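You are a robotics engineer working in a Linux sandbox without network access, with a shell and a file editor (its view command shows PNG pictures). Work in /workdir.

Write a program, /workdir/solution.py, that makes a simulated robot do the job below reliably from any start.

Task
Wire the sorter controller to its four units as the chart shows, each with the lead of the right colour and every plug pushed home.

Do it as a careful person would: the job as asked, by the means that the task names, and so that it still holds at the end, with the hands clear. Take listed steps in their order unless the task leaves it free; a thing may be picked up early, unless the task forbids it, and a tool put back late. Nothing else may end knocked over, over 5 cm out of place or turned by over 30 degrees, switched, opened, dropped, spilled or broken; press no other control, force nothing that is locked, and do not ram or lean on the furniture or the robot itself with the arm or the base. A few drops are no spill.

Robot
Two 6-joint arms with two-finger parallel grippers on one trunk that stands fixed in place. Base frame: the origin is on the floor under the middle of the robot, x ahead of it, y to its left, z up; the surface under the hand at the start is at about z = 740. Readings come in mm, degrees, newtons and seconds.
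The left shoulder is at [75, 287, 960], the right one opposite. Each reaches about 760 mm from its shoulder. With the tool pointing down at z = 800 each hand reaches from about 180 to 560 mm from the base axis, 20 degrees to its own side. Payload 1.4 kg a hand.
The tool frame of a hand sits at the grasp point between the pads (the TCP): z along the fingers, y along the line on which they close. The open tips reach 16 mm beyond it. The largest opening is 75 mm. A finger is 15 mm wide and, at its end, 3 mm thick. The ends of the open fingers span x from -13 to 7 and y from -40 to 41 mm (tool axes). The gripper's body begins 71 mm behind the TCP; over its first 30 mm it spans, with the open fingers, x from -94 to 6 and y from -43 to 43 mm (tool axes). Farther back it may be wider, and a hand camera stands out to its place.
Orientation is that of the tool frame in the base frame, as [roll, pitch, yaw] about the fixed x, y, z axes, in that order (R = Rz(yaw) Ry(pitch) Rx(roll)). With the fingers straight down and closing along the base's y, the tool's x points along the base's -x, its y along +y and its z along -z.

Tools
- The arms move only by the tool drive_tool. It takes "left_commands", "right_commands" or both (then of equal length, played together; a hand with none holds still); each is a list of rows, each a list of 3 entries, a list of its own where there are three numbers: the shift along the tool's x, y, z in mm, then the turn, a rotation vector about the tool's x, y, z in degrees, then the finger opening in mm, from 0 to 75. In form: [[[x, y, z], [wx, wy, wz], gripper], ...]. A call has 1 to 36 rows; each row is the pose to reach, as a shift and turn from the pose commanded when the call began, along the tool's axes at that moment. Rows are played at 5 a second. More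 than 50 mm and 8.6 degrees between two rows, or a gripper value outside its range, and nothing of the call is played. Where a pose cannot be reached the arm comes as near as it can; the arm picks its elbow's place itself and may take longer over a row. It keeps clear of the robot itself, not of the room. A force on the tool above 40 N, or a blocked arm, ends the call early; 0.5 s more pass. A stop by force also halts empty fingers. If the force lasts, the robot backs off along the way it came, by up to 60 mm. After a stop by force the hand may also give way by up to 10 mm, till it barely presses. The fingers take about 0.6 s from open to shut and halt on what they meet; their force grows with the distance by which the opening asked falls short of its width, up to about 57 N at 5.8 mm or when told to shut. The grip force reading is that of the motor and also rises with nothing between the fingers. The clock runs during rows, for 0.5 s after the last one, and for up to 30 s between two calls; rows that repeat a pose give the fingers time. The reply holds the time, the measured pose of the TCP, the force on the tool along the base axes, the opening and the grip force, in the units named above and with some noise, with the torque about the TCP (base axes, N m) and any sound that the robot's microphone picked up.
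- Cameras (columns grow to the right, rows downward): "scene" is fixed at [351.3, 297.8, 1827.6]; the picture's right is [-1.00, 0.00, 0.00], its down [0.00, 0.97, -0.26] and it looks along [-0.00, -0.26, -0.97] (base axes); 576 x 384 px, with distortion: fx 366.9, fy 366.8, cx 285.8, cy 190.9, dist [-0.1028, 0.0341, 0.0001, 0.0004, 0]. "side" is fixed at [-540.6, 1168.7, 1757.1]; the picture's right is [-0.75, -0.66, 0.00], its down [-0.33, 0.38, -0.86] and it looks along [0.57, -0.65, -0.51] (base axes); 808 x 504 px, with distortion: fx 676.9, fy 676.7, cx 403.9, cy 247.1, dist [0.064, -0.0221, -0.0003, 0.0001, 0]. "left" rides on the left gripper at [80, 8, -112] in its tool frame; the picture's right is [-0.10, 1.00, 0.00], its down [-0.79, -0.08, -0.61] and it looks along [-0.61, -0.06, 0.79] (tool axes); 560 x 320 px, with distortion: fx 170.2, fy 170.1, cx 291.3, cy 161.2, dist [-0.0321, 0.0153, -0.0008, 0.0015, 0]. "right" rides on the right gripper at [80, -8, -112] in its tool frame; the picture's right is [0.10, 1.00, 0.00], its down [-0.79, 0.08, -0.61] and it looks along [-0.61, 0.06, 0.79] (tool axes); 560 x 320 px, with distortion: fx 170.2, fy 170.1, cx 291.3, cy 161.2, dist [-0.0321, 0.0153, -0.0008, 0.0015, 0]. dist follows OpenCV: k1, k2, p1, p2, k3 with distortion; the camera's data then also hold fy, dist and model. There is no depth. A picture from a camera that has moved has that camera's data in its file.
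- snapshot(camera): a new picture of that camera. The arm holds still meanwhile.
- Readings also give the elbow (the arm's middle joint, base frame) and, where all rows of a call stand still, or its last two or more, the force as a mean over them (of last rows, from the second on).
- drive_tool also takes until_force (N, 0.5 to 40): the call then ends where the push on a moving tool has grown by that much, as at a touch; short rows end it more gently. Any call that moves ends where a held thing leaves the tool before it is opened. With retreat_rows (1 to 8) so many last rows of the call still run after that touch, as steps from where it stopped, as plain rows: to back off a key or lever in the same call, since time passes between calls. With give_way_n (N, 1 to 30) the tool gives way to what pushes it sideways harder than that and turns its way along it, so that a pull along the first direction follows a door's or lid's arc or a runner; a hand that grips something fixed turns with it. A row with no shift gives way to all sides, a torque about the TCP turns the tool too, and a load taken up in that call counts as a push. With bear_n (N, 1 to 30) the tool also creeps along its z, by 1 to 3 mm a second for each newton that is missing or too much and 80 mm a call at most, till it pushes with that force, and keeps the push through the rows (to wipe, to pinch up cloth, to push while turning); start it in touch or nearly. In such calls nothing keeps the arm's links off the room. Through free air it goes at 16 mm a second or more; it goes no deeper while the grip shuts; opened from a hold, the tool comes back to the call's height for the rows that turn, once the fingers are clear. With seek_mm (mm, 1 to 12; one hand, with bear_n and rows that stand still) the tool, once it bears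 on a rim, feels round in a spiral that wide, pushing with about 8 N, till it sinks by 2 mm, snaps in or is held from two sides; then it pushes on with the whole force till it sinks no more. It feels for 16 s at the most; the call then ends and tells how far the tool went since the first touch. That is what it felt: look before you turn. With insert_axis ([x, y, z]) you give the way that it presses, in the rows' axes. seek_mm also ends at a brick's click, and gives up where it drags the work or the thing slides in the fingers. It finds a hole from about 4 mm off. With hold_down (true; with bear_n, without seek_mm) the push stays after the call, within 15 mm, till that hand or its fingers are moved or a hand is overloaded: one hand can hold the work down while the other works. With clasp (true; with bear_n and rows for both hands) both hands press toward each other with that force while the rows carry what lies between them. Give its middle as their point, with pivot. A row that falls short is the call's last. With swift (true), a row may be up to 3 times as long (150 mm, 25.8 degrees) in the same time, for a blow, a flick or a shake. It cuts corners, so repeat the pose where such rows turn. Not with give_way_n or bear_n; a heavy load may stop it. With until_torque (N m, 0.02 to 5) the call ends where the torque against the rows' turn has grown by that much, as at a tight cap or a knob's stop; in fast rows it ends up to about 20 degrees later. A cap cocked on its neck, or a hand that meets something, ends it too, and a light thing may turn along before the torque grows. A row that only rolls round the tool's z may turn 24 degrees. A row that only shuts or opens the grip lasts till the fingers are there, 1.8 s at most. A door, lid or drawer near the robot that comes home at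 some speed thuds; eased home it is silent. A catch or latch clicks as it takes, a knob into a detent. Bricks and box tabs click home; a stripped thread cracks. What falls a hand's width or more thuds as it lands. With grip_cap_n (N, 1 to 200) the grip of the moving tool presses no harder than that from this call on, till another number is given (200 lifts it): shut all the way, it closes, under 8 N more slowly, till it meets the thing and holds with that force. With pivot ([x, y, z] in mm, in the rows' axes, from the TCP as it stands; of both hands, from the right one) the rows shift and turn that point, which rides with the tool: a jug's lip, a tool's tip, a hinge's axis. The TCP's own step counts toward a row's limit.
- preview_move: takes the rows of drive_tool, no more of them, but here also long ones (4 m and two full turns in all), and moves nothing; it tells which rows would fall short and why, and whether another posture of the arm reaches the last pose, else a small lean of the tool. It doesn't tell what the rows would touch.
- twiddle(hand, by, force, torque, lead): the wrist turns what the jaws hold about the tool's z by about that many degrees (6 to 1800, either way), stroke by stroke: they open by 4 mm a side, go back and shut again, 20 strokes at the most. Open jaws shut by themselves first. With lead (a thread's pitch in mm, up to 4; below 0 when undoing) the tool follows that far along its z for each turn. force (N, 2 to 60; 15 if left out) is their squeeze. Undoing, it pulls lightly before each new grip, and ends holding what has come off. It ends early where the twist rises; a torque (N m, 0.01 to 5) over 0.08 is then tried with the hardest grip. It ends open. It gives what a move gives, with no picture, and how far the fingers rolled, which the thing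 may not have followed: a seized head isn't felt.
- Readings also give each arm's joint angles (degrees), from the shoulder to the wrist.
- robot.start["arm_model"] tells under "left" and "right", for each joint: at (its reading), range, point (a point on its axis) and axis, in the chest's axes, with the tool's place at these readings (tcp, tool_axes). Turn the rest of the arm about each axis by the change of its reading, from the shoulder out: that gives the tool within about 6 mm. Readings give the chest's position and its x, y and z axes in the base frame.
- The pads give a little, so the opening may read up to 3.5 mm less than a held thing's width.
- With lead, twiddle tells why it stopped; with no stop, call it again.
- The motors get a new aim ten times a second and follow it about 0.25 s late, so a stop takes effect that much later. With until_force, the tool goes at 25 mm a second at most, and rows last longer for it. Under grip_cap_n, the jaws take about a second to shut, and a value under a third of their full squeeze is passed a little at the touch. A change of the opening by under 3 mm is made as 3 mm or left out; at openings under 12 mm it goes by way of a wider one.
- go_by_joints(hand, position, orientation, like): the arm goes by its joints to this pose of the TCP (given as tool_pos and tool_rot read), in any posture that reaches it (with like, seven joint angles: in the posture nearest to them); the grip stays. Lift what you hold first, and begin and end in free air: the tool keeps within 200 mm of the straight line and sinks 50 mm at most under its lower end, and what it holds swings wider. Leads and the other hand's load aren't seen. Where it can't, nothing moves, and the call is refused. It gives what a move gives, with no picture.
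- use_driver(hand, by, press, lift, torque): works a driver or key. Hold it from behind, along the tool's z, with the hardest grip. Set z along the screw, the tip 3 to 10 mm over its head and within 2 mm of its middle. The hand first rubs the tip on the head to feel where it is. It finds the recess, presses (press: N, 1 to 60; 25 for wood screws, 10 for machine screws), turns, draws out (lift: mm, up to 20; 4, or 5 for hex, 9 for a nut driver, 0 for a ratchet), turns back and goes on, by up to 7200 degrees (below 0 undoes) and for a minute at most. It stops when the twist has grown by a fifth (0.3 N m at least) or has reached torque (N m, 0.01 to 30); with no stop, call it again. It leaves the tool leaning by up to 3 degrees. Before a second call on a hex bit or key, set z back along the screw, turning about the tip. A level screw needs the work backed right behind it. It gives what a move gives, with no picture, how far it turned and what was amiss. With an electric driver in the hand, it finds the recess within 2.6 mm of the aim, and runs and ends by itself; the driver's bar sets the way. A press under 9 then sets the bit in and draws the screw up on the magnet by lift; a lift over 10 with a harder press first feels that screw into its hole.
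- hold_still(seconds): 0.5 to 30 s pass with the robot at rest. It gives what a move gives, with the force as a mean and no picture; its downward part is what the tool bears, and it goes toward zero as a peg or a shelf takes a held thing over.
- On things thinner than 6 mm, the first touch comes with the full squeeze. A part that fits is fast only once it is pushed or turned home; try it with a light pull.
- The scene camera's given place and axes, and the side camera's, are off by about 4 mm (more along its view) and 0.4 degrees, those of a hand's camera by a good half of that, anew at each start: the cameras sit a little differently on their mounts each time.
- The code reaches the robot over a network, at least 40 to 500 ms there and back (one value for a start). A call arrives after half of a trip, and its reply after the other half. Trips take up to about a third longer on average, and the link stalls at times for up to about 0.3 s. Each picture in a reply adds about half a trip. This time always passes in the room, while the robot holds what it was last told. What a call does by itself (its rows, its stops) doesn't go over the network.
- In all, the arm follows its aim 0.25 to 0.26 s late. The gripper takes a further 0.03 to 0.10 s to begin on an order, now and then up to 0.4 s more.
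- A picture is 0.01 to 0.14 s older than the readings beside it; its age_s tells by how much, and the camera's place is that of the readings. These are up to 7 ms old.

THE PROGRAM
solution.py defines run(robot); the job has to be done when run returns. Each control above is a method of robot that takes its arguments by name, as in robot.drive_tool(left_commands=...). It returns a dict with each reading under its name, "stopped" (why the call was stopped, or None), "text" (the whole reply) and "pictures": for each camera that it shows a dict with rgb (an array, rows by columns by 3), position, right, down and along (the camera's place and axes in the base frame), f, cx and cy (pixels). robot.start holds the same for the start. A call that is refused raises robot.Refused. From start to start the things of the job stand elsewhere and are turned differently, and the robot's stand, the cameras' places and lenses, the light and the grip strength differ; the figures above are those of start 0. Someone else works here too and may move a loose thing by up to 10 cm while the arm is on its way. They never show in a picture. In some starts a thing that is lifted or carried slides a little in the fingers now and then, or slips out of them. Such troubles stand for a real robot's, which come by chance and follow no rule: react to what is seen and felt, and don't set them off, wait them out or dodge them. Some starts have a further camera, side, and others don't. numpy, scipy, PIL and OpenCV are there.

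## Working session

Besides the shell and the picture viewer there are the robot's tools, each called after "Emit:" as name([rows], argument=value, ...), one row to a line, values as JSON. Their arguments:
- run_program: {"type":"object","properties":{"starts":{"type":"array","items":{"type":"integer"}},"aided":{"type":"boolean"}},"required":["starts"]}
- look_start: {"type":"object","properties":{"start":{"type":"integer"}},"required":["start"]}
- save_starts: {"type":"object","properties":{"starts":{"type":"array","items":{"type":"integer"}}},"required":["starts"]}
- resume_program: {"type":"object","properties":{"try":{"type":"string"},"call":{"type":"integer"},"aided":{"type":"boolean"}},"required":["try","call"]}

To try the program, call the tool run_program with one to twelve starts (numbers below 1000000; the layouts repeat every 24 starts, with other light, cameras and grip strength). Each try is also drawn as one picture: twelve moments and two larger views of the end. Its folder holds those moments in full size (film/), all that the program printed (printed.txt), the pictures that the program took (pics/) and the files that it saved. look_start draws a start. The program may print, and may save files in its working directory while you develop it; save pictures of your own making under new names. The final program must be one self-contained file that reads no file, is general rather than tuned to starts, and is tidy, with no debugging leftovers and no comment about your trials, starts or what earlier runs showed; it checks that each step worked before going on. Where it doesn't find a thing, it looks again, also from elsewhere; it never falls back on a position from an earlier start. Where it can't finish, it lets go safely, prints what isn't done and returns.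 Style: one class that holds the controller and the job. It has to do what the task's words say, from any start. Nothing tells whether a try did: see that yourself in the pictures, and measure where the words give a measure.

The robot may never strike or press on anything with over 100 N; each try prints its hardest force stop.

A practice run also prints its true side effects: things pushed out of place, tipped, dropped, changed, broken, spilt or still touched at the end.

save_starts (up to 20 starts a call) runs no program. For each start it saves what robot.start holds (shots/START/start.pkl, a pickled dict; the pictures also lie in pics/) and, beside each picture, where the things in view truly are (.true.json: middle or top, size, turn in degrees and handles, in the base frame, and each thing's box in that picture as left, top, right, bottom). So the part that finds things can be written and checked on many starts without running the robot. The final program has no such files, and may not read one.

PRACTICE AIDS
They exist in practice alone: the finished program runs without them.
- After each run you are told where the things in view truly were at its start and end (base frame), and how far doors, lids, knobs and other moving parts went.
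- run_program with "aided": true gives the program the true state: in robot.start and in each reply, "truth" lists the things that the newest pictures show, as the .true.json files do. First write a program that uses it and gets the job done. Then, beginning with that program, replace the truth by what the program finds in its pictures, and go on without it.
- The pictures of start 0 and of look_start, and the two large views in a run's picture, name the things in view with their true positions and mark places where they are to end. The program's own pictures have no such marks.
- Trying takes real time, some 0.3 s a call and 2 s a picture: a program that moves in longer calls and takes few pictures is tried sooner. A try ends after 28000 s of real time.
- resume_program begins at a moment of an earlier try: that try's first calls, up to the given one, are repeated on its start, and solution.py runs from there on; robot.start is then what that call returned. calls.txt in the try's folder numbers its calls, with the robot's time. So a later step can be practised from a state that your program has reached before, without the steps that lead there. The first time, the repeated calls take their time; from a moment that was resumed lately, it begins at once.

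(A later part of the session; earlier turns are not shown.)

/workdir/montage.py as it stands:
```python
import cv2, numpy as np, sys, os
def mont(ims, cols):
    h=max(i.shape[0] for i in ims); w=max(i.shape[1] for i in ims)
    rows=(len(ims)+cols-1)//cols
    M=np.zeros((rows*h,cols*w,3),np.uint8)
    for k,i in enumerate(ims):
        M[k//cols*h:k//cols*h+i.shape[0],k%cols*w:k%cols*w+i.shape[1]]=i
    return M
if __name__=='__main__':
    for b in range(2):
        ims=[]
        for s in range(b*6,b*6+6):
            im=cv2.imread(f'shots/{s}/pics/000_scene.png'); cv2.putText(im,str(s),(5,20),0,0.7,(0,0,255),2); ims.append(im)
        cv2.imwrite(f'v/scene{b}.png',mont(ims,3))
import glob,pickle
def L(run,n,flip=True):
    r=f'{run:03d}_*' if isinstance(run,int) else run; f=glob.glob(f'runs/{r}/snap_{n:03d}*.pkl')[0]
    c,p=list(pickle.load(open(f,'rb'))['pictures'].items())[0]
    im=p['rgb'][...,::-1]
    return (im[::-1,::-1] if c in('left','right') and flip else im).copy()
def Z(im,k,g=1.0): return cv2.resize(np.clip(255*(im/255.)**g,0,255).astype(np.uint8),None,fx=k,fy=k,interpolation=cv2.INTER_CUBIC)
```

```bash
cd /workdir; cat src/60_plan* src/70_find*
```

```text
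    # ------------------------------------------------------------------ planning

    def socket_pose(self, socket, x=0.0, y=0.0, z=0.0):
        return self.pose((x, self.SOCKETS[socket] + y, self.SOCKET_Z + z))

    def colour_of(self, socket):
        return next(colour for colour, sockets in self.CHART.items() if socket in sockets)

    def empty_sockets(self, colour):
        return [socket for socket in self.CHART[colour] if socket not in self.seated]

    def hand_points(self, opening):
        """Points on the fingers, the gripper's body and the camera, in the tool frame."""
        shares = np.linspace(0, 0.5, 5)[:, None, None, None]
        finger = (self.FINGER[:, None] * shares + self.FINGER * (1 - shares)).reshape(-1, 3) + (0, opening / 2, 0)
        blocks = [self.grid(*np.linspace(low, high, 7).T) for low, high in self.HAND_BLOCKS]
        return np.vstack([finger, finger * (1, -1, 1), *blocks])

    @staticmethod
    def distance(points, solids):
        """How near the points come to any of the solids; below zero if inside."""
        return min(np.maximum(low - points, points - high).max(1).min() for low, high in solids)

    def clearance(self, pose, opening):
        """How far the hand keeps from the boxes, the seated plugs and the other things on the bench."""
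        seated = [((-50, self.SOCKETS[socket] - 8, 30), (0, self.SOCKETS[socket] + 8, 45)) for socket in self.seated]
        return self.distance(self.apply(pose, self.hand_points(opening)), [*self.row_solids(), *seated, *self.KEEP_OUT])

    def neighbours(self, plug):
        return [other for plugs in self.loose.values() for other in plugs if other is not plug]

    def elbow_room(self, pose, opening, plug):
        """How far the hand keeps from the loose plugs but this one."""
        points = self.apply(pose, self.hand_points(opening))
        solids = [self.body_solid(), ((-42, -4, -7), (12, 4, 4))]
        return min([50.0] + [self.distance(self.apply(np.linalg.inv(other.pose), points), solids)
                             for other in self.neighbours(plug)])

    def ease(self, hand, pose):
        """How easily a hand takes a pose; below zero if it is out of reach."""
        joints, miss = self.solve_joints(hand, self.as_read(hand, pose))
        limits = self.arms[hand].limits
        if miss > 1 or np.minimum(joints - limits[:, 0], limits[:, 1] - joints).min() < 5:
            return -50.0
        return min(joints[2] - 35, 3 * (157 - joints[2]))

    def best_hand(self, *poses):
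        """The hand that takes all the poses most easily, and how easily; the one at work is preferred."""
        eases = {hand: min(self.ease(hand, pose) for pose in poses) for hand in self.HANDS}
        hand = max(eases, key=lambda hand: eases[hand] + 12 * (eases[hand] > 12 and not self.arms[hand].parked))
        return hand, eases[hand]

    def grasp_pose(self, plug, back=0.0, up=0.0, aside=0.0):
        """The tool's pose at the grip on a plug, or so far back and up from it."""
        yaw, pitch, _ = self.angles(plug)
        x, y, z = self.apply(plug, self.GRIP)
        tip = self.apply(self.pose((x, y, max(z, 1.5)), yaw), (-back, aside, up))
        return self.hand_pose(tip, yaw, self.TILT + np.clip(pitch, 0, 5))

    def plan_grasp(self, plug):
        """An opening and a sideways shift with which the fingers can come down on a plug, or None."""
        plans = []
        for opening, aside in ((34, 0), (30, 0), (30, 2), (30, -2), (26, 0), (26, 2), (26, -2)):
            poses = [self.grasp_pose(plug.pose, back, up, aside) for back, up in ((0, 0), *self.APPROACH)]
            if min(self.clearance(pose, opening) for pose in poses) > 4:
                room = min(self.elbow_room(poses[0], opening, plug), opening / 2 - 8 - abs(aside))
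                plans.append((room, opening, aside))
        return max(plans)[1:] if plans and max(plans)[0] > 1.5 else None

    def free_spot(self, plug, socket, hand):
        """A clear place on the bench for a plug, if possible where a hand can take it to its socket."""
        def cost(spot):
            x, y = spot
            crowd = sum(max(0, 60 - np.hypot((x - other.pose[0, 3]) / 2, y - other.pose[1, 3]))
                        for other in self.neighbours(plug))
            crowd += sum(max(0, 45 - abs(y - self.SOCKETS[other])) for other in self.seated)
            return 4 * crowd + abs(x + 65) + 0.5 * abs(y - self.SOCKETS[socket]) + 0.3 * abs(y - plug.pose[1, 3])

        spots = sorted(self.grid((-50, -65, -85, -105), self.SOCKETS[socket] + np.arange(-200, 201, 15.0)), key=cost)
        spots = [self.pose((x, y, 7)) for x, y in spots if abs(y) < 440]
        seat = self.grasp_pose(self.socket_pose(socket))
        for spot in spots:
            grasp = self.grasp_pose(spot)
            if self.ease(hand, grasp) > 0 and self.best_hand(grasp, seat)[1] > 0:
                return spot
        return spots[0]

    def plug_for(self, socket):
        """The loose plug that belongs in a socket, as it was last seen, or None."""
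        colour = self.colour_of(socket)
        plugs, (inner, outer) = self.loose[colour], self.CHART[colour]
        side = np.sign(self.SOCKETS[outer])
        plugs = sorted(plugs, key=lambda plug: side * plug.pose[1, 3])
        if len(plugs) == 1 and len(self.empty_sockets(colour)) == 2:
            return plugs[0] if (side * plugs[0].pose[1, 3] > 230) == (socket == outer) else None
        return plugs[0 if socket == inner else -1] if plugs else None

    def urgency(self, socket):
        """The crowded middle is cleared first, and no lead is laid over a loose plug if it can be helped."""
        inner, outer = self.CHART[self.colour_of(socket)]
        plug, side = self.plug_for(socket), np.sign(self.SOCKETS[outer]) * (1 if socket == inner else -1)
        urgency = 3.0 * (socket == inner) - 2.0 * self.failures[socket] - 2.5 * (plug is None)
        lead = np.array([(-20, 0), (-60, 0), (-90, 12), (-115, 35), (-135, 70), (-150, 110)]) * (1, side)
        lead[:, 1] += self.SOCKETS[socket]
        for other in self.neighbours(plug):
            gap = np.linalg.norm(lead - self.apply(other.pose, (-14, 0, 0))[:2], axis=1).min()
            urgency -= np.clip((60 - gap) / 35, 0, 1) * (other.colour != self.colour_of(socket))
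        if plug is not None:
            urgency += np.clip((-plug.pose[0, 3] - 120) / 15, 0, 3.5)
        return urgency

    # ------------------------------------------------------------------ searching

    def view_pose(self, x, y):
        """A pose from which the hand's camera has a good view of a place on the bench."""
        return self.hand_pose((np.clip(x - 85, -175, -45), np.clip(y, -430, 430), self.FREE_HEIGHT),
                              0, np.interp(x, (-170, -70), (18, 30)))

    def view_from(self, pose, hand=None):
        """Looks from a pose and notes the plugs that lie in view."""
        hand = hand or self.best_hand(pose)[0]
        self.travel(hand, pose, 75.0)
        view = self.look(hand)
        for colour in self.CHART:
            wanted = len(self.empty_sockets(colour))
            fresh = self.find_plugs(view, colour) if wanted else []
            known = [plug for plug in self.loose[colour] if all(self.apart(plug, other) > 110 for other in fresh)]
            for plug in known:
                plug.score -= 0.25 if self.in_plain_view(view, plug) else 0.0
            self.loose[colour] = sorted((plug for plug in fresh + known if plug.score > 1.25),
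                                        key=lambda plug: -plug.score)[:wanted]
        log(self.robot.n, "view", hand, f1(self.tip(hand)), "%.2f" % view.match.agree, *["%s%s%.1f(%d,%d,%d,%d)" % (c[0], "*" * (p.view is view), p.score, *p.pose[:2, 3], *self.angles(p.pose)[:2]) for c in self.CHART for p in self.loose[c]])  # dbg
        return view

    def in_plain_view(self, view, plug):
        middle = self.apply(plug.pose, [(-14, 0, 0)])
        return (np.linalg.norm(middle - view.pose[:3, 3]) < 350
                and self.sample(view.free * (view.boxes == 0), self.pixels(view, middle))[0] > 0.9)

    def locate(self, socket):
        """The plug for a socket, just seen from near by; it is searched for if it is not where it was."""
        plug, seat = self.plug_for(socket), self.grasp_pose(self.socket_pose(socket))
        expected = plug.pose[:2, 3] if plug else (-40, 1.3 * self.SOCKETS[socket])
        places = sorted(self.SEARCH, key=lambda place: np.hypot(*np.subtract(place, expected)))[:8]
        visited = None
        while True:
            if plug is not None and visited is not plug:
                pose = self.view_pose(*plug.pose[:2, 3])
                hand, ease = self.best_hand(pose, self.grasp_pose(plug.pose), seat)
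                view, visited = self.view_from(pose, hand if ease > 0 else None), plug
                plug = self.plug_for(socket)
                if plug is not None and plug.view is view:
                    return plug
            elif places:
                self.view_from(self.view_pose(*places.pop(0)))
                plug = self.plug_for(socket)
            else:
                return None

    def refine(self, view, pose):
        """A lying plug's pose after a fit of its edges, and how well they agree."""
        prior = np.diag([0.03, 0.03, 0.07, 2, 2, 0.5]) ** 2
        found = self.fit(view, self.plug_edges, np.linalg.inv(view.pose) @ pose, prior, (3, 2, 1.5))
        return view.pose @ found.pose, found.agree

    def follow_plug(self, view, plug):
        """Updates a plug's pose from a close picture; tells whether it still seems to lie there."""
        seen = [other for other in self.find_plugs(view, plug.colour, plug.pose[:2, 3], 45) if other.score > 1.45]
        fits = [self.refine(view, other.pose) for other in [plug] + seen[:1]]
        pose, agree = max(fits, key=lambda fit: fit[1])
        log(self.robot.n, "   follow", "%.2f" % view.match.agree, *[f1(p[:3, 3]) + f1(self.angles(p)) + "%.2f" % a for p, a in fits], *["%.2f" % o.score for o in seen])  # dbg
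        if agree > 0.68:
            plug.pose = pose
        elif seen and self.apart(seen[0], plug) > 6:
            plug.pose = seen[0].pose
        return bool(seen) or agree > (0.3 if plug.colour == "white" else 0.6)

    def trace(self, plug):
        """The course of a plug's lead in the picture that showed it: x, y, heading and how well it shows."""
        view, step = plug.view, 6.0
        signs = np.where((view.unblocked > 0) & (view.boxes == 0), view.colours[plug.colour], 0.25)
        signs = cv2.GaussianBlur(np.float32(signs), (0, 0), 0.7)
        starts = self.grid(np.arange(-6, 7, 2.0), np.radians(np.arange(-20, 21, 10.0)))
        places = self.apply(plug.pose, [(-40, aside, 0) for aside in starts[:, 0]])[:, :2]
        paths = np.c_[places, np.radians(self.angles(plug.pose)[0]) + starts[:, 1], np.zeros(len(starts))][:, None]
        scores, bends = np.zeros(len(paths)), np.radians([-18, -9, -3, 3, 9, 18])
        for number in range(26):
            paths, scores = np.repeat(paths, len(bends), 0), (scores[:, None] - 2 * bends ** 2).ravel()
            heading = paths[:, -1, 2] + np.resize(bends, len(paths))
            places = paths[:, -1, :2] - step * np.c_[np.cos(heading), np.sin(heading)]
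            shown = self.sample(signs, self.pixels(view, np.c_[places, np.full(len(places), max(2.5, 6.0 - number))]))
            paths = np.concatenate([paths, np.c_[places, heading, shown][:, None]], axis=1)
            order = np.argsort(-(scores + shown))
            distinct = np.unique(np.round(paths[order, -1, :3] / (1.5, 1.5, 0.15)), axis=0, return_index=True)[1]
            kept = order[np.sort(distinct)[:80]]
            paths, scores = paths[kept], (scores + shown)[kept]
        course = paths[0, 1:]
        course[:, 2] = np.degrees(np.convolve(np.pad(course[:, 2], 1, "edge"), np.ones(3) / 3, "valid"))
        return course
```

```bash
cd /workdir; cat src/80_job*; cat exp/rec.py exp/job.py exp/final.py
```

```text
    # ------------------------------------------------------------------ handling plugs

    def holds_plug(self, hand):
        return 11.0 < self.reading[hand + "_width"] < 17.5

    def let_go(self, hand, opening=28.0):
        """Opens the fingers and draws the hand back and up."""
        self.set_fingers(hand, opening, grip_cap_n=200)
        self.move(hand, self.pose((-4, 0, 22)) @ self.tool(hand), *self.way_up(hand), step=16)

    def pick(self, hand, plug, opening, aside):
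        """Takes a plug from the bench; gives its pose in the tool frame, or None."""
        self.park(self.HANDS[1 - self.HANDS.index(hand)])
        if self.arms[hand].parked:
            self.view_from(self.view_pose(*plug.pose[:2, 3]), hand)
        self.arms[hand].opening = opening
        plug.pose = max((self.refine(plug.view, plug.pose), (plug.pose, 0.7)), key=lambda fit: fit[1])[0]
        over = [self.grasp_pose(plug.pose, 25, 85, aside)]
        for (back, up), step in zip(self.APPROACH, (24, 8)):
            self.move(hand, *over, self.grasp_pose(plug.pose, back, up, aside), step=step)
            over = []
            if not self.follow_plug(self.look(hand), plug) or not self.plan_grasp(plug):
                return None
        target = self.grasp_pose(plug.pose, aside=aside)
        for _ in range(3):
            self.move(hand, target, step=6)
            self.look(hand)
            miss = self.apply(np.linalg.inv(plug.pose), self.tip(hand)) - self.GRIP
            log(self.robot.n, "   miss", f1(miss), self.reading[hand + "_wrist_force"])  # dbg
            if -4 < miss[0] < 3 and abs(miss[1]) < 6 and miss[2] < 2.5:
                break
        if miss[2] > 5:
            return None
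        self.set_fingers(hand, 0.0, grip_cap_n=200)
        log(self.robot.n, "   shut", self.reading[hand + "_width"], self.reading[hand + "_grasp_force"])  # dbg
        if not self.holds_plug(hand):
            self.let_go(hand, opening)
            return None
        view = self.look(hand)
        grip = np.linalg.inv(self.tool(hand)) @ plug.pose
        middle = self.apply(grip, (-19, 0, 0)) * (1, 0, 1)
        lean = self.pose(middle) @ np.diag([-1.0, 1, -1, 1]) @ self.pose(pitch=np.degrees(np.arctan2(-grip[2, 0], -grip[0, 0])))
        return self.measure_grip(view, lean @ self.pose((19, 0, 0)))

    def measure_grip(self, view, grip):
        """Where the held plug sits in the tool frame, given where it is believed to sit."""
        prior = np.diag([0.01, 0.04, 0.01, 1.0, 1.2, 1.2]) ** 2
        fits = [self.fit(view, self.plug_edges, np.linalg.inv(view.on_tool) @ grip @ self.pose((0, y, 0)),
                         prior, (2.5, 2, 1.5), np.ones_like(view.free)) for y in (0, -2.2, 2.2)]
        found = max(fits, key=lambda fit: fit.agree + 0.05 * (fit is fits[0]))
        D = np.linalg.inv(grip) @ view.on_tool @ found.pose; log(self.robot.n, "   grip", f1(D[:3, 3]), f1(self.angles(D)), "%.2f" % found.agree, "tip", f1(self.apply(np.linalg.inv(view.on_tool @ found.pose), self.FINGERTIP)), "row %.2f" % view.match.agree); self.robot.note("grip", view.pose @ found.pose)  # dbg
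        return view.on_tool @ found.pose if found.agree > 0.55 else grip

    def carry(self, hand, grip, place):
        """Takes the held plug over the others to a pose; tells whether it is still held."""
        plug, to_tool = self.tool(hand) @ grip, np.linalg.inv(grip)
        x, y = plug[:2, 3]
        height = self.CARRY_HEIGHT if abs(y - place[1, 3]) > 25 or self.seated else place[2, 3] + 5
        back = min(x - 12, -50) if x > -140 else x
        lifted = self.pose((back - x, 0, max(0, 30 - plug[2, 3]))) @ plug
        over = self.pose((min(place[0, 3], -55), place[1, 3], height))
        stations = [lifted, self.pose((0, 0, height - lifted[2, 3])) @ lifted, over, place]
        self.move(hand, *[station @ to_tool for station in stations], step=18)
        return self.holds_plug(hand)

    def put_down(self, hand, grip, plug, socket):
        """Lays the held plug on a clear place, to be taken afresh."""
        spot = self.free_spot(plug, socket, hand)
        log(self.robot.n, "put down", f1(spot[:3, 3]))  # dbg
        if self.carry(hand, grip, self.pose((0, 0, 12)) @ spot):
            self.move(hand, self.pose((0, 0, 1)) @ spot @ np.linalg.inv(grip), step=6)
        plug.pose = spot
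        self.let_go(hand, 34.0)

    def haul(self, plug, socket):
        """Draws a plug that the fingers cannot get at to a clear place by its lead."""
        others = sum(plug.view.colours[colour] for colour in self.CHART if colour != plug.colour)
        others = np.float32(others * (plug.view.boxes == 0))
        course, options = self.trace(plug), []
        shown = np.convolve(course[:, 3], np.ones(5) / 5, "same")
        for number, (x, y, heading, _) in enumerate(course):
            around = self.apply(self.pose((x, y, 3), heading), self.grid((-8, 0, 8), np.arange(-20, 21, 4.0), [0]))
            cost = 6 * number + 900 * self.sample(others, self.pixels(plug.view, around)).mean() + 100 * (1 - shown[number])
            if number > 2 and shown[number] > 0.35 and x > -205:
                options += [(cost + abs(skew) + abs(roll), number, self.hand_pose((x, y, 0), heading + skew, 25, roll))
                            for skew in (0, -20, 20, -35, 35) for roll in (0, -15, 15)]
        for _, number, pose in sorted(options, key=lambda option: option[0]):
            above = self.pose((0, 0, 30)) @ pose
            if min(self.clearance(pose, 30), self.clearance(above, 30), self.elbow_room(pose, 30, None) + 2) > 5:
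                hand, ease = self.best_hand(pose)
                if ease > 0:
                    log(self.robot.n, "haul", hand, number, f1(course[number]), f1(self.angles(pose)))  # dbg
                    return self.pull(hand, pose, plug, 46 + 6 * number, self.free_spot(plug, socket, hand))
        log(self.robot.n, "no haul", f1(shown))  # dbg

    def pull(self, hand, pose, plug, length, spot):
        """Pinches a lead with the hand in that pose, so far behind its plug, and draws the plug to a spot."""
        if self.arms[hand].parked:
            self.view_from(self.view_pose(*plug.pose[:2, 3]), hand)
        self.travel(hand, self.pose((0, 0, self.FREE_HEIGHT)) @ pose, 30.0)
        for up, step in ((25, 16), (-2, 6)):
            self.move(hand, self.pose((0, 0, up)) @ pose, step=step)
            self.look(hand)
        if self.tip(hand)[2] > 0.5:
            self.move(hand, self.pose((0, 0, -4)) @ pose, step=6)
        width = self.set_fingers(hand, 0.0, grip_cap_n=20)
        log(self.robot.n, "   pinch", width, f1(self.tip(hand)))  # dbg
        if 0.8 < width < 7:
            end = self.hand_pose((max(spot[0, 3] - length, -230), spot[1, 3], 8), 0, 25)
            self.move(hand, self.pose((-15, 0, 10)) @ pose, end, step=12)
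            plug.pose = spot
        self.let_go(hand, 30.0)

    # ------------------------------------------------------------------ plugging in

    def pin_place(self, hand, pin, socket):
        """Where the pin's end is, from the middle of the socket's mouth."""
        return (np.linalg.inv(self.socket_pose(socket)) @ self.tool(hand) @ pin)[:3, 3]

    def press_pin(self, hand, pin, socket, places, pushes):
        poses = [self.socket_pose(socket, *place) @ np.linalg.inv(pin) for place in places]
        return self.press(hand, poses, pushes, pin[:3, 3])

    def feel_for_socket(self, hand, pin, socket, height, side):
        """Rubs the pin to and fro over the box's face toward a height; tells whether the socket caught it."""
        x, y, z = self.pin_place(hand, pin, socket)
        sweep = side * np.r_[8 * np.sin(np.arange(1, 18) * np.pi / 4), 11, 13, 13]
        heights = np.interp(np.arange(len(sweep)), (1, 14), (z, height))
        self.press_pin(hand, pin, socket, np.c_[np.full(len(sweep), x), sweep, heights], np.full(len(sweep), 2.5))
        log(self.robot.n, "   feel", height, f1((x, y, z)), f1(self.pin_place(hand, pin, socket)))  # dbg
        return abs(self.pin_place(hand, pin, socket)[1]) < 3.8

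    def push_home(self, hand, pin, socket):
        """Pushes the caught pin in, harder each time; tells whether it went in at all."""
        start = self.pin_place(hand, pin, socket)
        for peak in (22, 26, 30):
            place = self.pin_place(hand, pin, socket)
            pushes = np.array([0.15, 0.45, 0.75, 1, 1, 0.65, 0.3, 0.1]) * peak
            places = place + np.outer((0, 1, 2, 4, 4, 4, 4, 4), (1, 0, 0))
            went_on = self.press_pin(hand, pin, socket, places, pushes)
            advance = self.pin_place(hand, pin, socket)[0] - start[0]
            log(self.robot.n, "   push", peak, f1(self.pin_place(hand, pin, socket)), self.snapped)  # dbg
            if self.snapped or not went_on or advance < 1.8:
                break
        return self.snapped or advance >= 1.8

    def insert(self, hand, grip, socket):
        """Plugs the held plug in and lets go; gives up, still holding it, if the socket is not found."""
        length = self.PIN[self.colour_of(socket)]
        for attempt in range(2):
            grip = self.measure_grip(self.look(hand), grip)
            pin = grip @ self.pose((length, 0, 0))
            if not self.holds_plug(hand) or self.clearance(self.socket_pose(socket) @ np.linalg.inv(grip), 15) < 0:
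                return False
            self.move(hand, self.socket_pose(socket, -7) @ np.linalg.inv(pin), step=7)
            trim = (self.pin_place(hand, pin, socket) - (-7, 0, 0)) * 0.6
            self.look(hand)
            self.snapped = False
            self.move(hand, self.socket_pose(socket, *(-trim + (1, 0, 0))) @ np.linalg.inv(pin), step=2.5)
            log(self.robot.n, "   trim", f1(trim))  # dbg
            for number, height in enumerate((0, 2.5, -2.5, 5, -5)):
                if self.feel_for_socket(hand, pin, socket, height, (-1) ** number) and self.push_home(hand, pin, socket):
                    self.press_pin(hand, pin, socket, [self.pin_place(hand, pin, socket)] * 2, (0, 0))
                    self.let_go(hand)
                    return True
                if not self.holds_plug(hand) or self.arms[hand].adrift:
                    break
            self.move(hand, self.socket_pose(socket, *self.STAND_OFF) @ np.linalg.inv(grip), step=7)
            if self.arms[hand].adrift:
                self.resync(hand)
        return False

    def seat(self, view, socket):
        """How far a socket's plug stands out in a picture, or None if there is no plug in it."""
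        colour = self.colour_of(socket)
        signs, scores = self.evidence(view, colour, (-1,)), []
        gaps = np.arange(-2, 14, 1.0)
        for gap in gaps:
            template, corner = self.plug_template(view, colour, self.socket_pose(socket, -gap))
            window = np.indices(template.shape)[::-1].transpose(1, 2, 0) + corner
            scores.append(np.sum(self.sample(signs, window, cv2.INTER_NEAREST) * template))
        log(self.robot.n, "   seat", socket, gaps[np.argmax(scores)], "%.2f" % max(scores), "row %.2f" % view.match.agree)  # dbg
        return gaps[np.argmax(scores)] if max(scores) > 0.6 else None

    def connect(self, socket):
        """One try at getting the right plug into a socket; tells whether it went home."""
        log(self.robot.n, "== connect", socket, self.reading["t"])  # dbg
        plug = self.locate(socket)
        if plug is None:
            return False
        plan, grasp = self.plan_grasp(plug), self.grasp_pose(plug.pose)
        hand, ease = self.best_hand(grasp, self.grasp_pose(self.socket_pose(socket)))
        if ease < 0:
            hand = self.best_hand(grasp)[0]
        if plan is None or self.ease(hand, grasp) < 0 or self.misses[socket] >= 2:
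            self.misses[socket] = 0
            self.haul(plug, socket)
            return False
        log(self.robot.n, "pick", hand, plan, round(ease))  # dbg
        grip = self.pick(hand, plug, *plan)
        if grip is None:
            self.misses[socket] += 1
            return False
        if ease >= 0 and self.carry(hand, grip, self.socket_pose(socket, *self.STAND_OFF)) and self.insert(hand, grip, socket):
            self.travel(hand, self.hand_pose((-45, self.SOCKETS[socket], self.FREE_HEIGHT), 0, 10), 75.0)
            gap = self.seat(self.look(hand), socket)
            if self.snapped:
                self.loose[plug.colour] = [other for other in self.loose[plug.colour] if self.apart(plug, other) > 60]
                return True
        elif self.holds_plug(hand):
            self.put_down(hand, grip, plug, socket)
        else:
            self.let_go(hand)
        return False

    # ------------------------------------------------------------------ the job

    def wire(self):
        self.row = self.find_row("scene")[0]
        for hand, side in zip(self.HANDS, (1, -1)):
            for y in (370, 100):
                self.view_from(self.view_pose(-90, side * y), hand)
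        while True:
            open_sockets = [socket for socket in self.SOCKETS if socket not in self.seated and self.failures[socket] < 4]
            if not open_sockets:
                break
            socket = max(open_sockets, key=self.urgency)
            if self.connect(socket):
                self.seated.append(socket)
            else:
                self.failures[socket] += 1
        for hand in self.HANDS:
            self.park(hand)
        log("END", self.reading["t"], "missing", [socket for socket in self.SOCKETS if socket not in self.seated], self.failures)  # dbg


# ---------------------------------------------------------------- development recorder
import pickle as _pickle, time as _time, traceback as _tb
np.set_printoptions(precision=1, suppress=True, linewidth=220)
_LOG = []
def log(*a):
    if not _LOG: _LOG.append(open("log.txt", "w"))
    print(*a, file=_LOG[0], flush=True)
class Recorder:
    def __init__(s, robot):
        s.r = robot; s.start = robot.start; s.Refused = robot.Refused; s.n = 0; s.g = open("notes.pkl", "wb")
        s.f = open("rec.pkl", "wb"); _pickle.dump(("start", {}, s.start), s.f)
    def note(s, tag, value):
        _pickle.dump((s.n, tag, value), s.g); s.g.flush()
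    def __getattr__(s, name):
        def call(**kw):
            try:
                o = getattr(s.r, name)(**kw)
            except s.Refused as e:
                _pickle.dump((name, kw, "REFUSED " + str(e)), s.f); log("REFUSED", name, e); raise
            s.n += 1
            _pickle.dump((name, kw, dict(o)), s.f); s.f.flush()
            return o
        return call
def f1(a): return '[' + ' '.join('%.1f' % x for x in a) + ']'
def run(robot):
    J = SorterWiring(Recorder(robot))
    try:
        J.wire()
    except Exception:
        log(_tb.format_exc()); raise


def run(robot):
    SorterWiring(robot).wire()
```

```bash
cd /workdir; cat dev.py views.py show.py; cat t_grip.py t_grip2.py
```

```text
"""offline helpers: assemble the class, replay saved pictures"""
import glob, pickle, types, numpy as np, cv2, os
np.set_printoptions(precision=2,suppress=True,linewidth=200)
def source(parts=None):
    return ''.join(open(f).read() for f in sorted(glob.glob('/workdir/src/*.py')))
def load():
    m=types.ModuleType('sol'); m.log=lambda *a:(print(*a) if m.verbose else None); m.verbose=False; m.f1=lambda a:'[' + ' '.join('%.1f' % x for x in a) + ']'; exec(compile(source(),'/workdir/v/asm.py','exec'),m.__dict__); open('/workdir/v/asm.py','w').write(source()); return m
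class Fake:
    def __init__(s,start): s.start=start; s.next=None
    n=0
    def note(s,*a): pass
    def snapshot(s,camera): return s.next
def draw(J,view,edges,pose,im,k,col=(0,255,0)):
    e=edges(np.linalg.inv(pose)[:3,3],1.5); uv=J.project(view,J.apply(pose,e[:,:3]))
    for a in uv:
        if a[0]>-999: cv2.circle(im,tuple(np.int32(((a+.5)*k-.5)*8)),7,col,-1,cv2.LINE_AA,3)
def big(view,k): return cv2.resize(np.uint8(255*view.rgb[...,::-1]**.8),None,fx=k,fy=k,interpolation=cv2.INTER_CUBIC)
def records(run):
    f=open(glob.glob(f'/workdir/runs/{run}/rec.pkl')[0],'rb'); out=[]
    while True:
        try: out.append(pickle.load(f))
        except EOFError: return out
class Replay:
    class Refused(Exception): pass
    class Ended(BaseException): pass
    def __init__(s,run): s.rec=records(run); s.start=s.rec[0][2]; s.n=0
    def note(s,*a): pass
    def __getattr__(s,name):
        def call(**kw):
            s.n+=1
            if s.n>=len(s.rec) or s.rec[s.n][0]!=name: raise s.Ended(f'{s.n} {name}')
            o=s.rec[s.n][2]
            if isinstance(o,str): raise s.Refused(o)
            return o
        return call
def replay_views(m,run,upto=10**9):
    """runs look() over every hand picture of a recorded run"""
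    R=records(run); f=Fake(R[0][2]); J=m.SorterWiring(f); out={}
    for n,(name,kw,o) in enumerate(R[:upto+1]):
        if n==0 or isinstance(o,str): continue
        if name=='snapshot':
            f.next=o
            if kw['camera']=='scene': J.row,_=J.find_row('scene')
            elif kw['camera'] in J.HANDS: out[n]=J.look(kw['camera']); out[n].tool=J.tool(kw['camera']); out[n].reading=J.reading
        elif 't' in o: J.reading=o
    return J,out
def zoom(J,v,P,K=8,size=(300,220),extra=()):
    im=big(v,K); 
    raw=im.copy(); draw(J,v,J.plug_edges,np.linalg.inv(v.pose)@P,im,K)
    for pts in extra:
        for a in J.pixels(v,J.apply(P,pts)): cv2.circle(im,tuple(np.int32((a+.5)*K)),2,(255,0,255),-1)
    c=np.int32(J.pixels(v,J.apply(P,[(-14,0,0)]))[0]*K); c=np.clip(c,size,[560*K-size[0],320*K-size[1]])
    return [i[c[1]-size[1]:c[1]+size[1],c[0]-size[0]:c[0]+size[0]][::-1,::-1] for i in (raw,im)]
"""hand views of recorded runs with the camera poses that the program found, and the truth"""
from dev import *
from t_truth import plugs,row_of
from montage import mont
m=load(); S=m.SorterWiring
def notes(run):
    f=open(f'runs/{run}/notes.pkl','rb'); out=[]
    while True:
        try: out.append(pickle.load(f))
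        except EOFError: return out
def views(run,want=lambda n,tip,width:True):
    R=records(run); row=row_of(run); f=Fake(R[0][2]); J=S(f); looks={n:v for n,t,v in notes(run) if t=='look'}; known={}
    for n,(name,kw,o) in enumerate(R):
        if isinstance(o,str): continue
        if name!='snapshot' and 't' in o: J.reading=o
        if n in looks:
            P,T,agree,placed,seated=looks[n][:5]; h=kw['camera']
            if not want(n,S.apply(T,S.FINGERTIP),J.reading[h+'_width']): continue
            f.next=o; v=J.hand_view(h); v.pose=P; v.tool=T; J.seated=list(seated); v.placed=placed
            v.match=types.SimpleNamespace(agree=agree); v.n=n; v.hand=h; v.width=J.reading[h+'_width']
            J.sort_colours(v,J.bench_mask(v)); J.mark_white(v)
            v.truth=[(c,S.pose(p,a,t)) for c,p,a,t in plugs(o,row)]
            yield J,v
def runs(*pats): return sorted(os.path.basename(d) for p in pats for d in glob.glob(f'runs/{p}*'))
"""show.py RUN n1 n2 ... : crops of the hand pictures of a recorded run"""
from dev import *
from montage import mont
import sys
def crop(o,n,K=3,box=(75,215,200,380)):
    c,p=list(o['pictures'].items())[0]; im=p['rgb'][...,::-1]
    if c in('left','right'): im=im[::-1,::-1]
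    if box: im=im[box[0]:box[1],box[2]:box[3]]
    im=cv2.resize(np.uint8(255*(im/255.)**.8),None,fx=K,fy=K,interpolation=cv2.INTER_CUBIC); cv2.putText(im,f'{n}{c[0]}',(3,16),0,.6,(255,0,255),2); return im
if __name__=='__main__':
    R=records(sys.argv[1]); full='f' in sys.argv; ns=[int(a) for a in sys.argv[2:] if a!='f']
    near=lambda n:next(k for k in range(n,0,-1) if R[k][0]=='snapshot')
    ims=[crop(R[near(n)][2],near(n),1,None) if full else crop(R[near(n)][2],near(n),2.5,(100,240,190,370)) for n in ns]
    cv2.imwrite('/workdir/v/a.png',mont(ims,min(len(ims),3 if full else 4)))
from views import *
import sys
def cases(pats):
    out=[]
    for run in runs(*pats):
        N=notes(run); G={n:P for n,t,P in N if t=='grip'}; prev=None
        for J,v in views(run,lambda n,tip,w:n in G):
            P=G[v.n]; c,T=min(v.truth,key=lambda t:np.linalg.norm(t[1][:3,3]-P[:3,3]))
            if P[2,3]>20 and prev is not None:
                for k in('colours','places','depth','brightness','pale'): setattr(v,k,None)
                out.append((run,J,v,prev,c,T))
            if P[2,3]<20: prev=np.linalg.inv(v.tool)@P
    return out
def score(J,v,pose):
    """contrast along the three cross edges"""
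    y=np.array([-6.,-5,-4,4,5,6]); res=[]
    for x,z,ys in((-0.4,6.6,np.linspace(-5,5,6)),(-27.6,6.6,y),(-27.6,-6.6,y)):
        pts=np.c_[np.full(6,x),ys,np.full(6,z)]
        px=J.project(v,J.apply(pose,pts)); d=J.unit(px[-1]-px[0])[::-1]*(-1,1)
        res.append(np.linalg.norm((J.sample(v.tone,px+.8*d,cv2.INTER_CUBIC)-J.sample(v.tone,px-.8*d,cv2.INTER_CUBIC)).mean(0)))
    return np.array(res)
if __name__=='__main__':
  for run,J,v,grip,c,T in cases(sys.argv[1:]):
    out=[]
    for p in(-14,-7,0,7,14,21):
        for z in (0,) if p<10 else (0,-2.5):
            st=grip@S.pose((-14,0,z),0,p)@S.pose((14,0,0))
            f=J.fit(v,J.plug_edges,np.linalg.inv(v.on_tool)@st,np.diag([0.01,0.06,0.01,1,1.2,1.5])**2,(2.5,2,1.5),np.ones_like(v.free))
            W=v.pose@f.pose; out.append((S.angles(W)[1],W[2,3]-T[2,3],f.agree,score(J,v,f.pose)))
    u=[o for i,o in enumerate(out) if all(abs(o[0]-q[0])>1.5 or abs(o[1]-q[1])>.7 for q in out[:i])]
    print(run[9:],v.n,c[0],'%d:'%round(S.angles(T)[1]),*['%.0f/%.0f a%.2f(%d %d %d)'%(o[0],o[1],o[2],*(100*o[3])) for o in sorted(u,key=lambda o:-o[2])[:4]],sep='  ')
from t_grip import *
def measure(self,view,grip):
    everywhere=np.ones_like(view.free); to_camera=np.linalg.inv(view.on_tool)
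    def fitted(start,prior): return self.fit(view,self.plug_edges,to_camera@start,np.diag(prior)**2,(2.5,2,1.5),everywhere)
    fits=[fitted(grip@self.pose((0,y,0)),[0.01,0.01,0.01,.3,1.2,.5]) for y in(0,-2.2,2.2)]
    grip=grip@self.pose((0,(np.linalg.inv(to_camera@grip)@max(fits,key=lambda f:f.agree).pose)[1,3],0))
    out=[]
    for pitch,rise in((0,0),(0,2.5),(0,-2.5),(-12,0),(-6,0),(6,0),(12,-1),(18,-2)):
        f=fitted(grip@self.pose((0,0,rise),0,pitch),[0.01,0.06,0.01,.7,.7,1.2])
        D=np.linalg.inv(to_camera@grip)@f.pose; c=score(self,view,f.pose)
        sc=np.log(c+.025).sum()+f.agree-0.03*abs(self.angles(D)[1])-.5*max(0,D[2,3]-2)-0.05*abs(D[2,3])
        out.append((sc,self.angles(D)[1],D[2,3],c,view.on_tool@f.pose))
    out.sort(key=lambda o:-o[0]); b=out[0]; alt=[o for o in out if abs(o[1]-b[1])>5]
    return b[4],(b[1],b[2],b[0],b[0]-alt[0][0],*(100*b[3]))
if __name__=='__main__':
  err=[]
  for run,J,v,grip,c,T in cases(sys.argv[1:]):
    g,info=measure(J,v,grip); W=v.tool@g; d=S.angles(W)[1]-S.angles(T)[1]; err.append((d,*(S.apply(W,(10,0,0))-S.apply(T,(10,0,0)))))
    if abs(d)>2.5 or info[3]<.6 or abs(info[0])>4: print(run[9:],v.n,c[0],'%d:'%round(S.angles(T)[1]),m.f1(err[-1]),m.f1(info),'BAD' if abs(d)>4 else '')
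  print(np.mean(err,0),np.std(err,0))
```

View /workdir/v/lays.png

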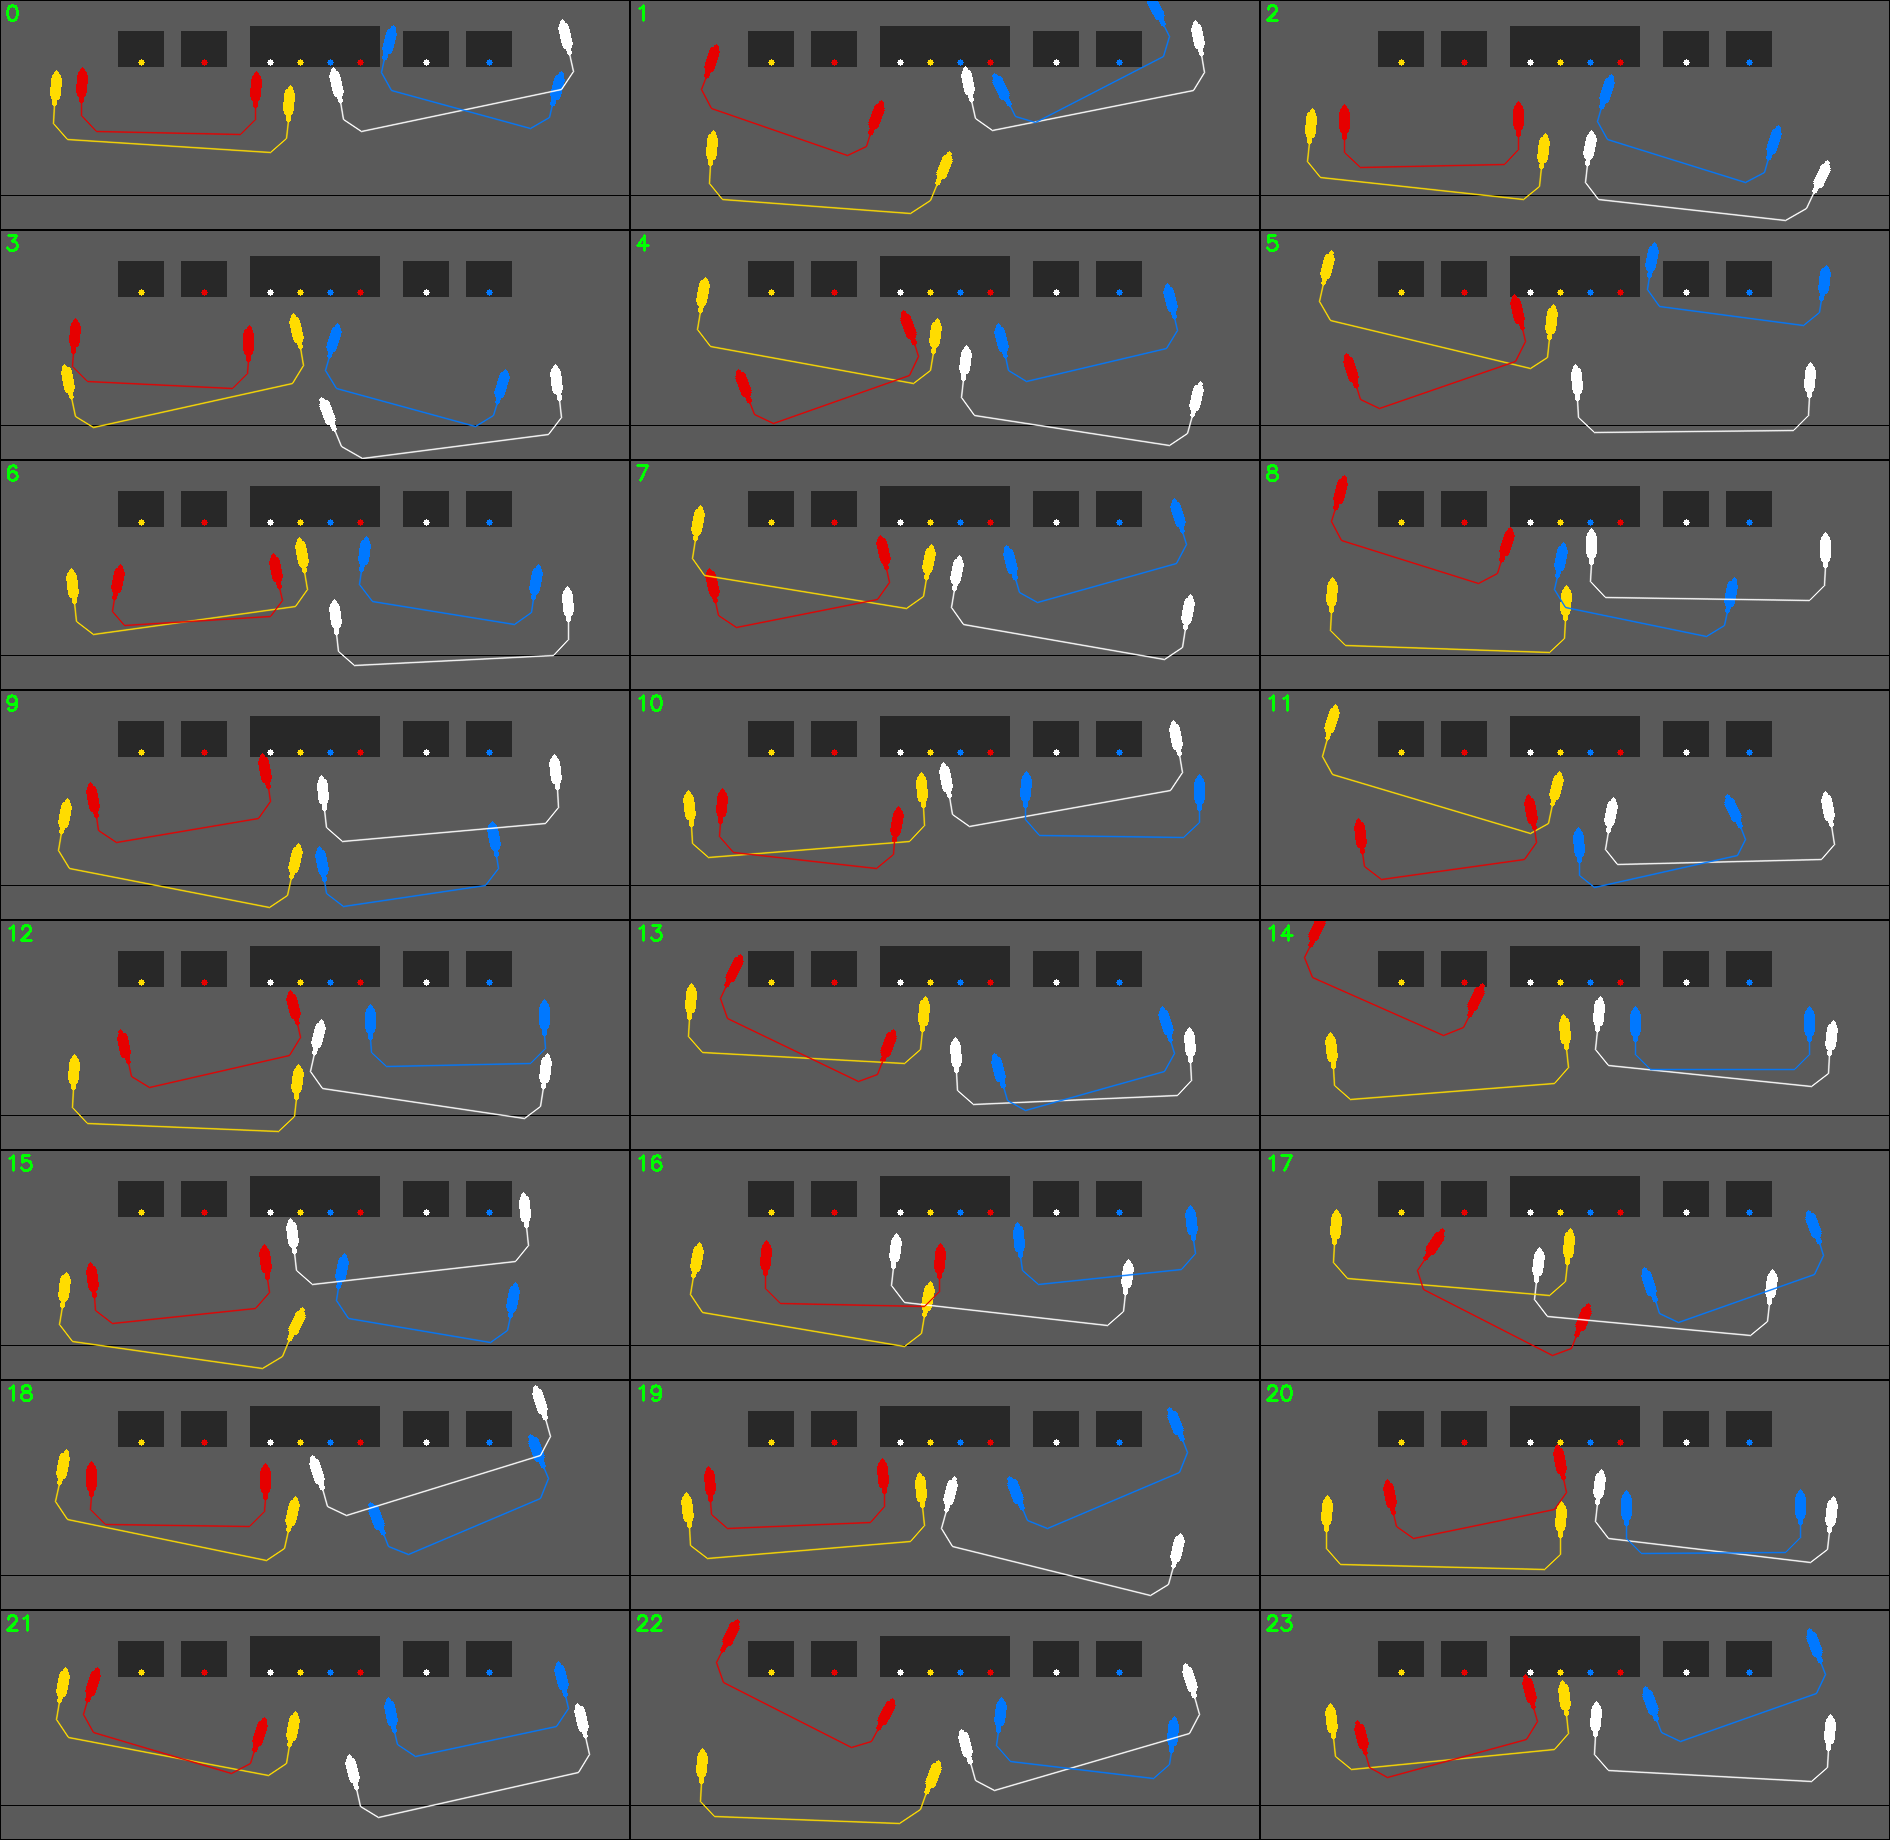

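```bash
cd /workdir; cat t_truth.py; for r in 013_start0 013_start7 013_start12 013_start20; do echo $r; grep -E "== connect|^pick|haul|put down" runs/$r/log.txt | awk '{printf "%s | ", $0} END {print ""}' | cut -c1-1500; done
```

```text
"""true plug places (front, heading, pitch; row frame) whenever they change"""
from dev import *
import sys
rows=pickle.load(open('v/rows.pkl','rb'))
def plugs(o,row):
    out=[]
    for t in o.get('truth',[]):
        if 'plug' in t['name']:
            c=t['name'].split()[0]; a=np.radians(t['yaw']+90); p=np.radians(t["tilt"]-90); d=np.array([np.cos(a)*np.cos(p),np.sin(a)*np.cos(p),np.sin(p)])
            f=np.array(t['centre'])-(row[0],row[1],740)+d*(28-(10 if c in('white','red') else 13))/2
            out.append((c,f,(t['yaw']+270)%360-180,t["tilt"]-90))
    return out
def row_of(run):
    s=int(run.split('start')[1].split('_')[0])%24; return rows[s]
if __name__=='__main__':
    run=sys.argv[1]; R=records(run); row=row_of(run); cols=sys.argv[2]; lo,hi=(int(sys.argv[3]),int(sys.argv[4])) if len(sys.argv)>3 else (0,9999)
    last=[]
    for n,(name,kw,o) in enumerate(R):
        if isinstance(o,str): continue
        new=[]
        for c,f,a,p in plugs(o,row):
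            if c[0] not in cols: continue
            if not any(c==c2 and np.abs(f-f2).max()<1.3 and abs(a-a2)<2.5 for c2,f2,a2,p2 in last):
                new.append('%s(%.0f,%.0f,%.0f|%d,%d)'%(c[0],*f,a,p))
                same=[i for i,x in enumerate(last) if x[0]==c]
                if len(same)>=2: last.pop(min(same,key=lambda i:np.linalg.norm(last[i][1]-f)))
                last.append((c,f,a,p))
        if new and lo<=n<=hi: print(n,*new,end=' ; ')
    print()
013_start0
11 == connect B 19.5 | 33 == connect D 56.6 | 55 == connect A 95.5 | 57 haul right 6 [-72.9 -80.6 82.0 0.9] [-91.1 -24.1 -163.5] | 67 == connect C 124.2 | 69 haul right 10 [-45.4 -125.6 38.0 1.0] [-142.0 -25.0 -180.0] | 78 == connect A 147.5 | 81 no haul [0.6 0.8 1.0 1.0 1.0 1.0 1.0 1.0 1.0 1.0 1.0 1.0 1.0 1.0 1.0 1.0 1.0 1.0 1.0 1.0 1.0 1.0 1.0 1.0 0.8 0.6] | 81 == connect C 154.2 | 104 == connect SENSOR 203.9 | 127 == connect GATES 245.4 | 149 == connect BELT 283.0 | 180 put down [-65.0 -190.0 7.0] | 184 == connect COUNTER 354.5 | 186 no haul [0.6 0.6 0.6 0.4 0.2 0.0 0.0 0.0 0.0 0.0 0.0 0.0 0.0 0.0 0.0 0.0 0.0 0.0 0.0 0.0 0.0 0.0 0.0 0.0 0.0 0.0] | 186 == connect COUNTER 356.2 | 188 no haul [0.6 0.8 1.0 1.0 0.8 0.6 0.4 0.2 0.0 0.0 0.0 0.0 0.0 0.0 0.0 0.0 0.0 0.0 0.0 0.0 0.0 0.0 0.0 0.0 0.0 0.0] | 188 == connect COUNTER 358.7 | 190 no haul [0.6 0.8 1.0 0.8 0.6 0.4 0.2 0.0 0.0 0.0 0.0 0.0 0.0 0.0 0.0 0.0 0.0 0.0 0.0 0.0 0.0 0.0 0.0 0.0 0.0 0.0] | 190 == connect A 361.2 | 215 == connect BELT 406.4 | 238 == connect COUNTER 451.0 | 
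013_start7
11 == connect B 20.5 | 34 == connect A 63.3 | 56 == connect C 102.4 | 80 == connect D 149.8 | 83 haul left 3 [-89.6 102.4 -24.0 1.0] [156.0 -25.0 180.0] | 93 == connect D 180.9 | 117 == connect BELT 232.2 | 139 == connect SENSOR 273.2 | 162 == connect GATES 318.6 | 180 == connect COUNTER 347.7 | 206 == connect COUNTER 399.4 | 253 == connect GATES 485.4 | 270 == connect GATES 513.7 | 286 == connect GATES 540.1 | 
013_start12
11 == connect B 18.4 | 36 == connect A 65.9 | 58 == connect C 98.9 | 81 == connect D 135.4 | 83 haul left 6 [-96.2 43.5 -41.0 1.0] [139.0 -25.0 180.0] | 96 == connect D 165.7 | 98 haul left 13 [-109.9 84.5 -69.0 1.0] [111.0 -25.0 180.0] | 107 == connect BELT 190.3 | 114 == connect GATES 201.4 | 137 == connect D 231.9 | 159 == connect COUNTER 266.2 | 185 put down [-65.0 -280.0 7.0] | 189 == connect BELT 311.6 | 211 == connect GATES 348.1 | 223 == connect COUNTER 364.5 | 248 == connect SENSOR 408.5 | 274 == connect SENSOR 451.1 | 296 == connect SENSOR 485.5 | 318 == connect GATES 519.9 | 343 == connect SENSOR 561.4 | 364 == connect GATES 590.5 | 
013_start20
11 == connect B 17.5 | 35 == connect A 56.9 | 66 put down [-65.0 85.0 7.0] | 70 == connect C 118.8 | 92 == connect D 149.9 | 95 haul right 4 [-82.0 28.3 -35.0 1.0] [138.1 -24.1 163.5] | 105 == connect BELT 179.6 | 129 == connect A 215.7 | 146 put down [-65.0 85.0 7.0] | 150 == connect D 246.3 | 153 haul right 4 [-77.0 -9.2 -25.0 0.9] [155.0 -25.0 -180.0] | 163 == connect GATES 270.6 | 191 == connect SENSOR 309.2 | 215 == connect COUNTER 344.8 | 243 == connect A 386.0 | 272 == connect D 438.1 | 295 == connect SENSOR 474.5 | 314 == connect A 496.5 | 340 == connect SENSOR 537.1 | 356 == connect SENSOR 555.1 | 
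```

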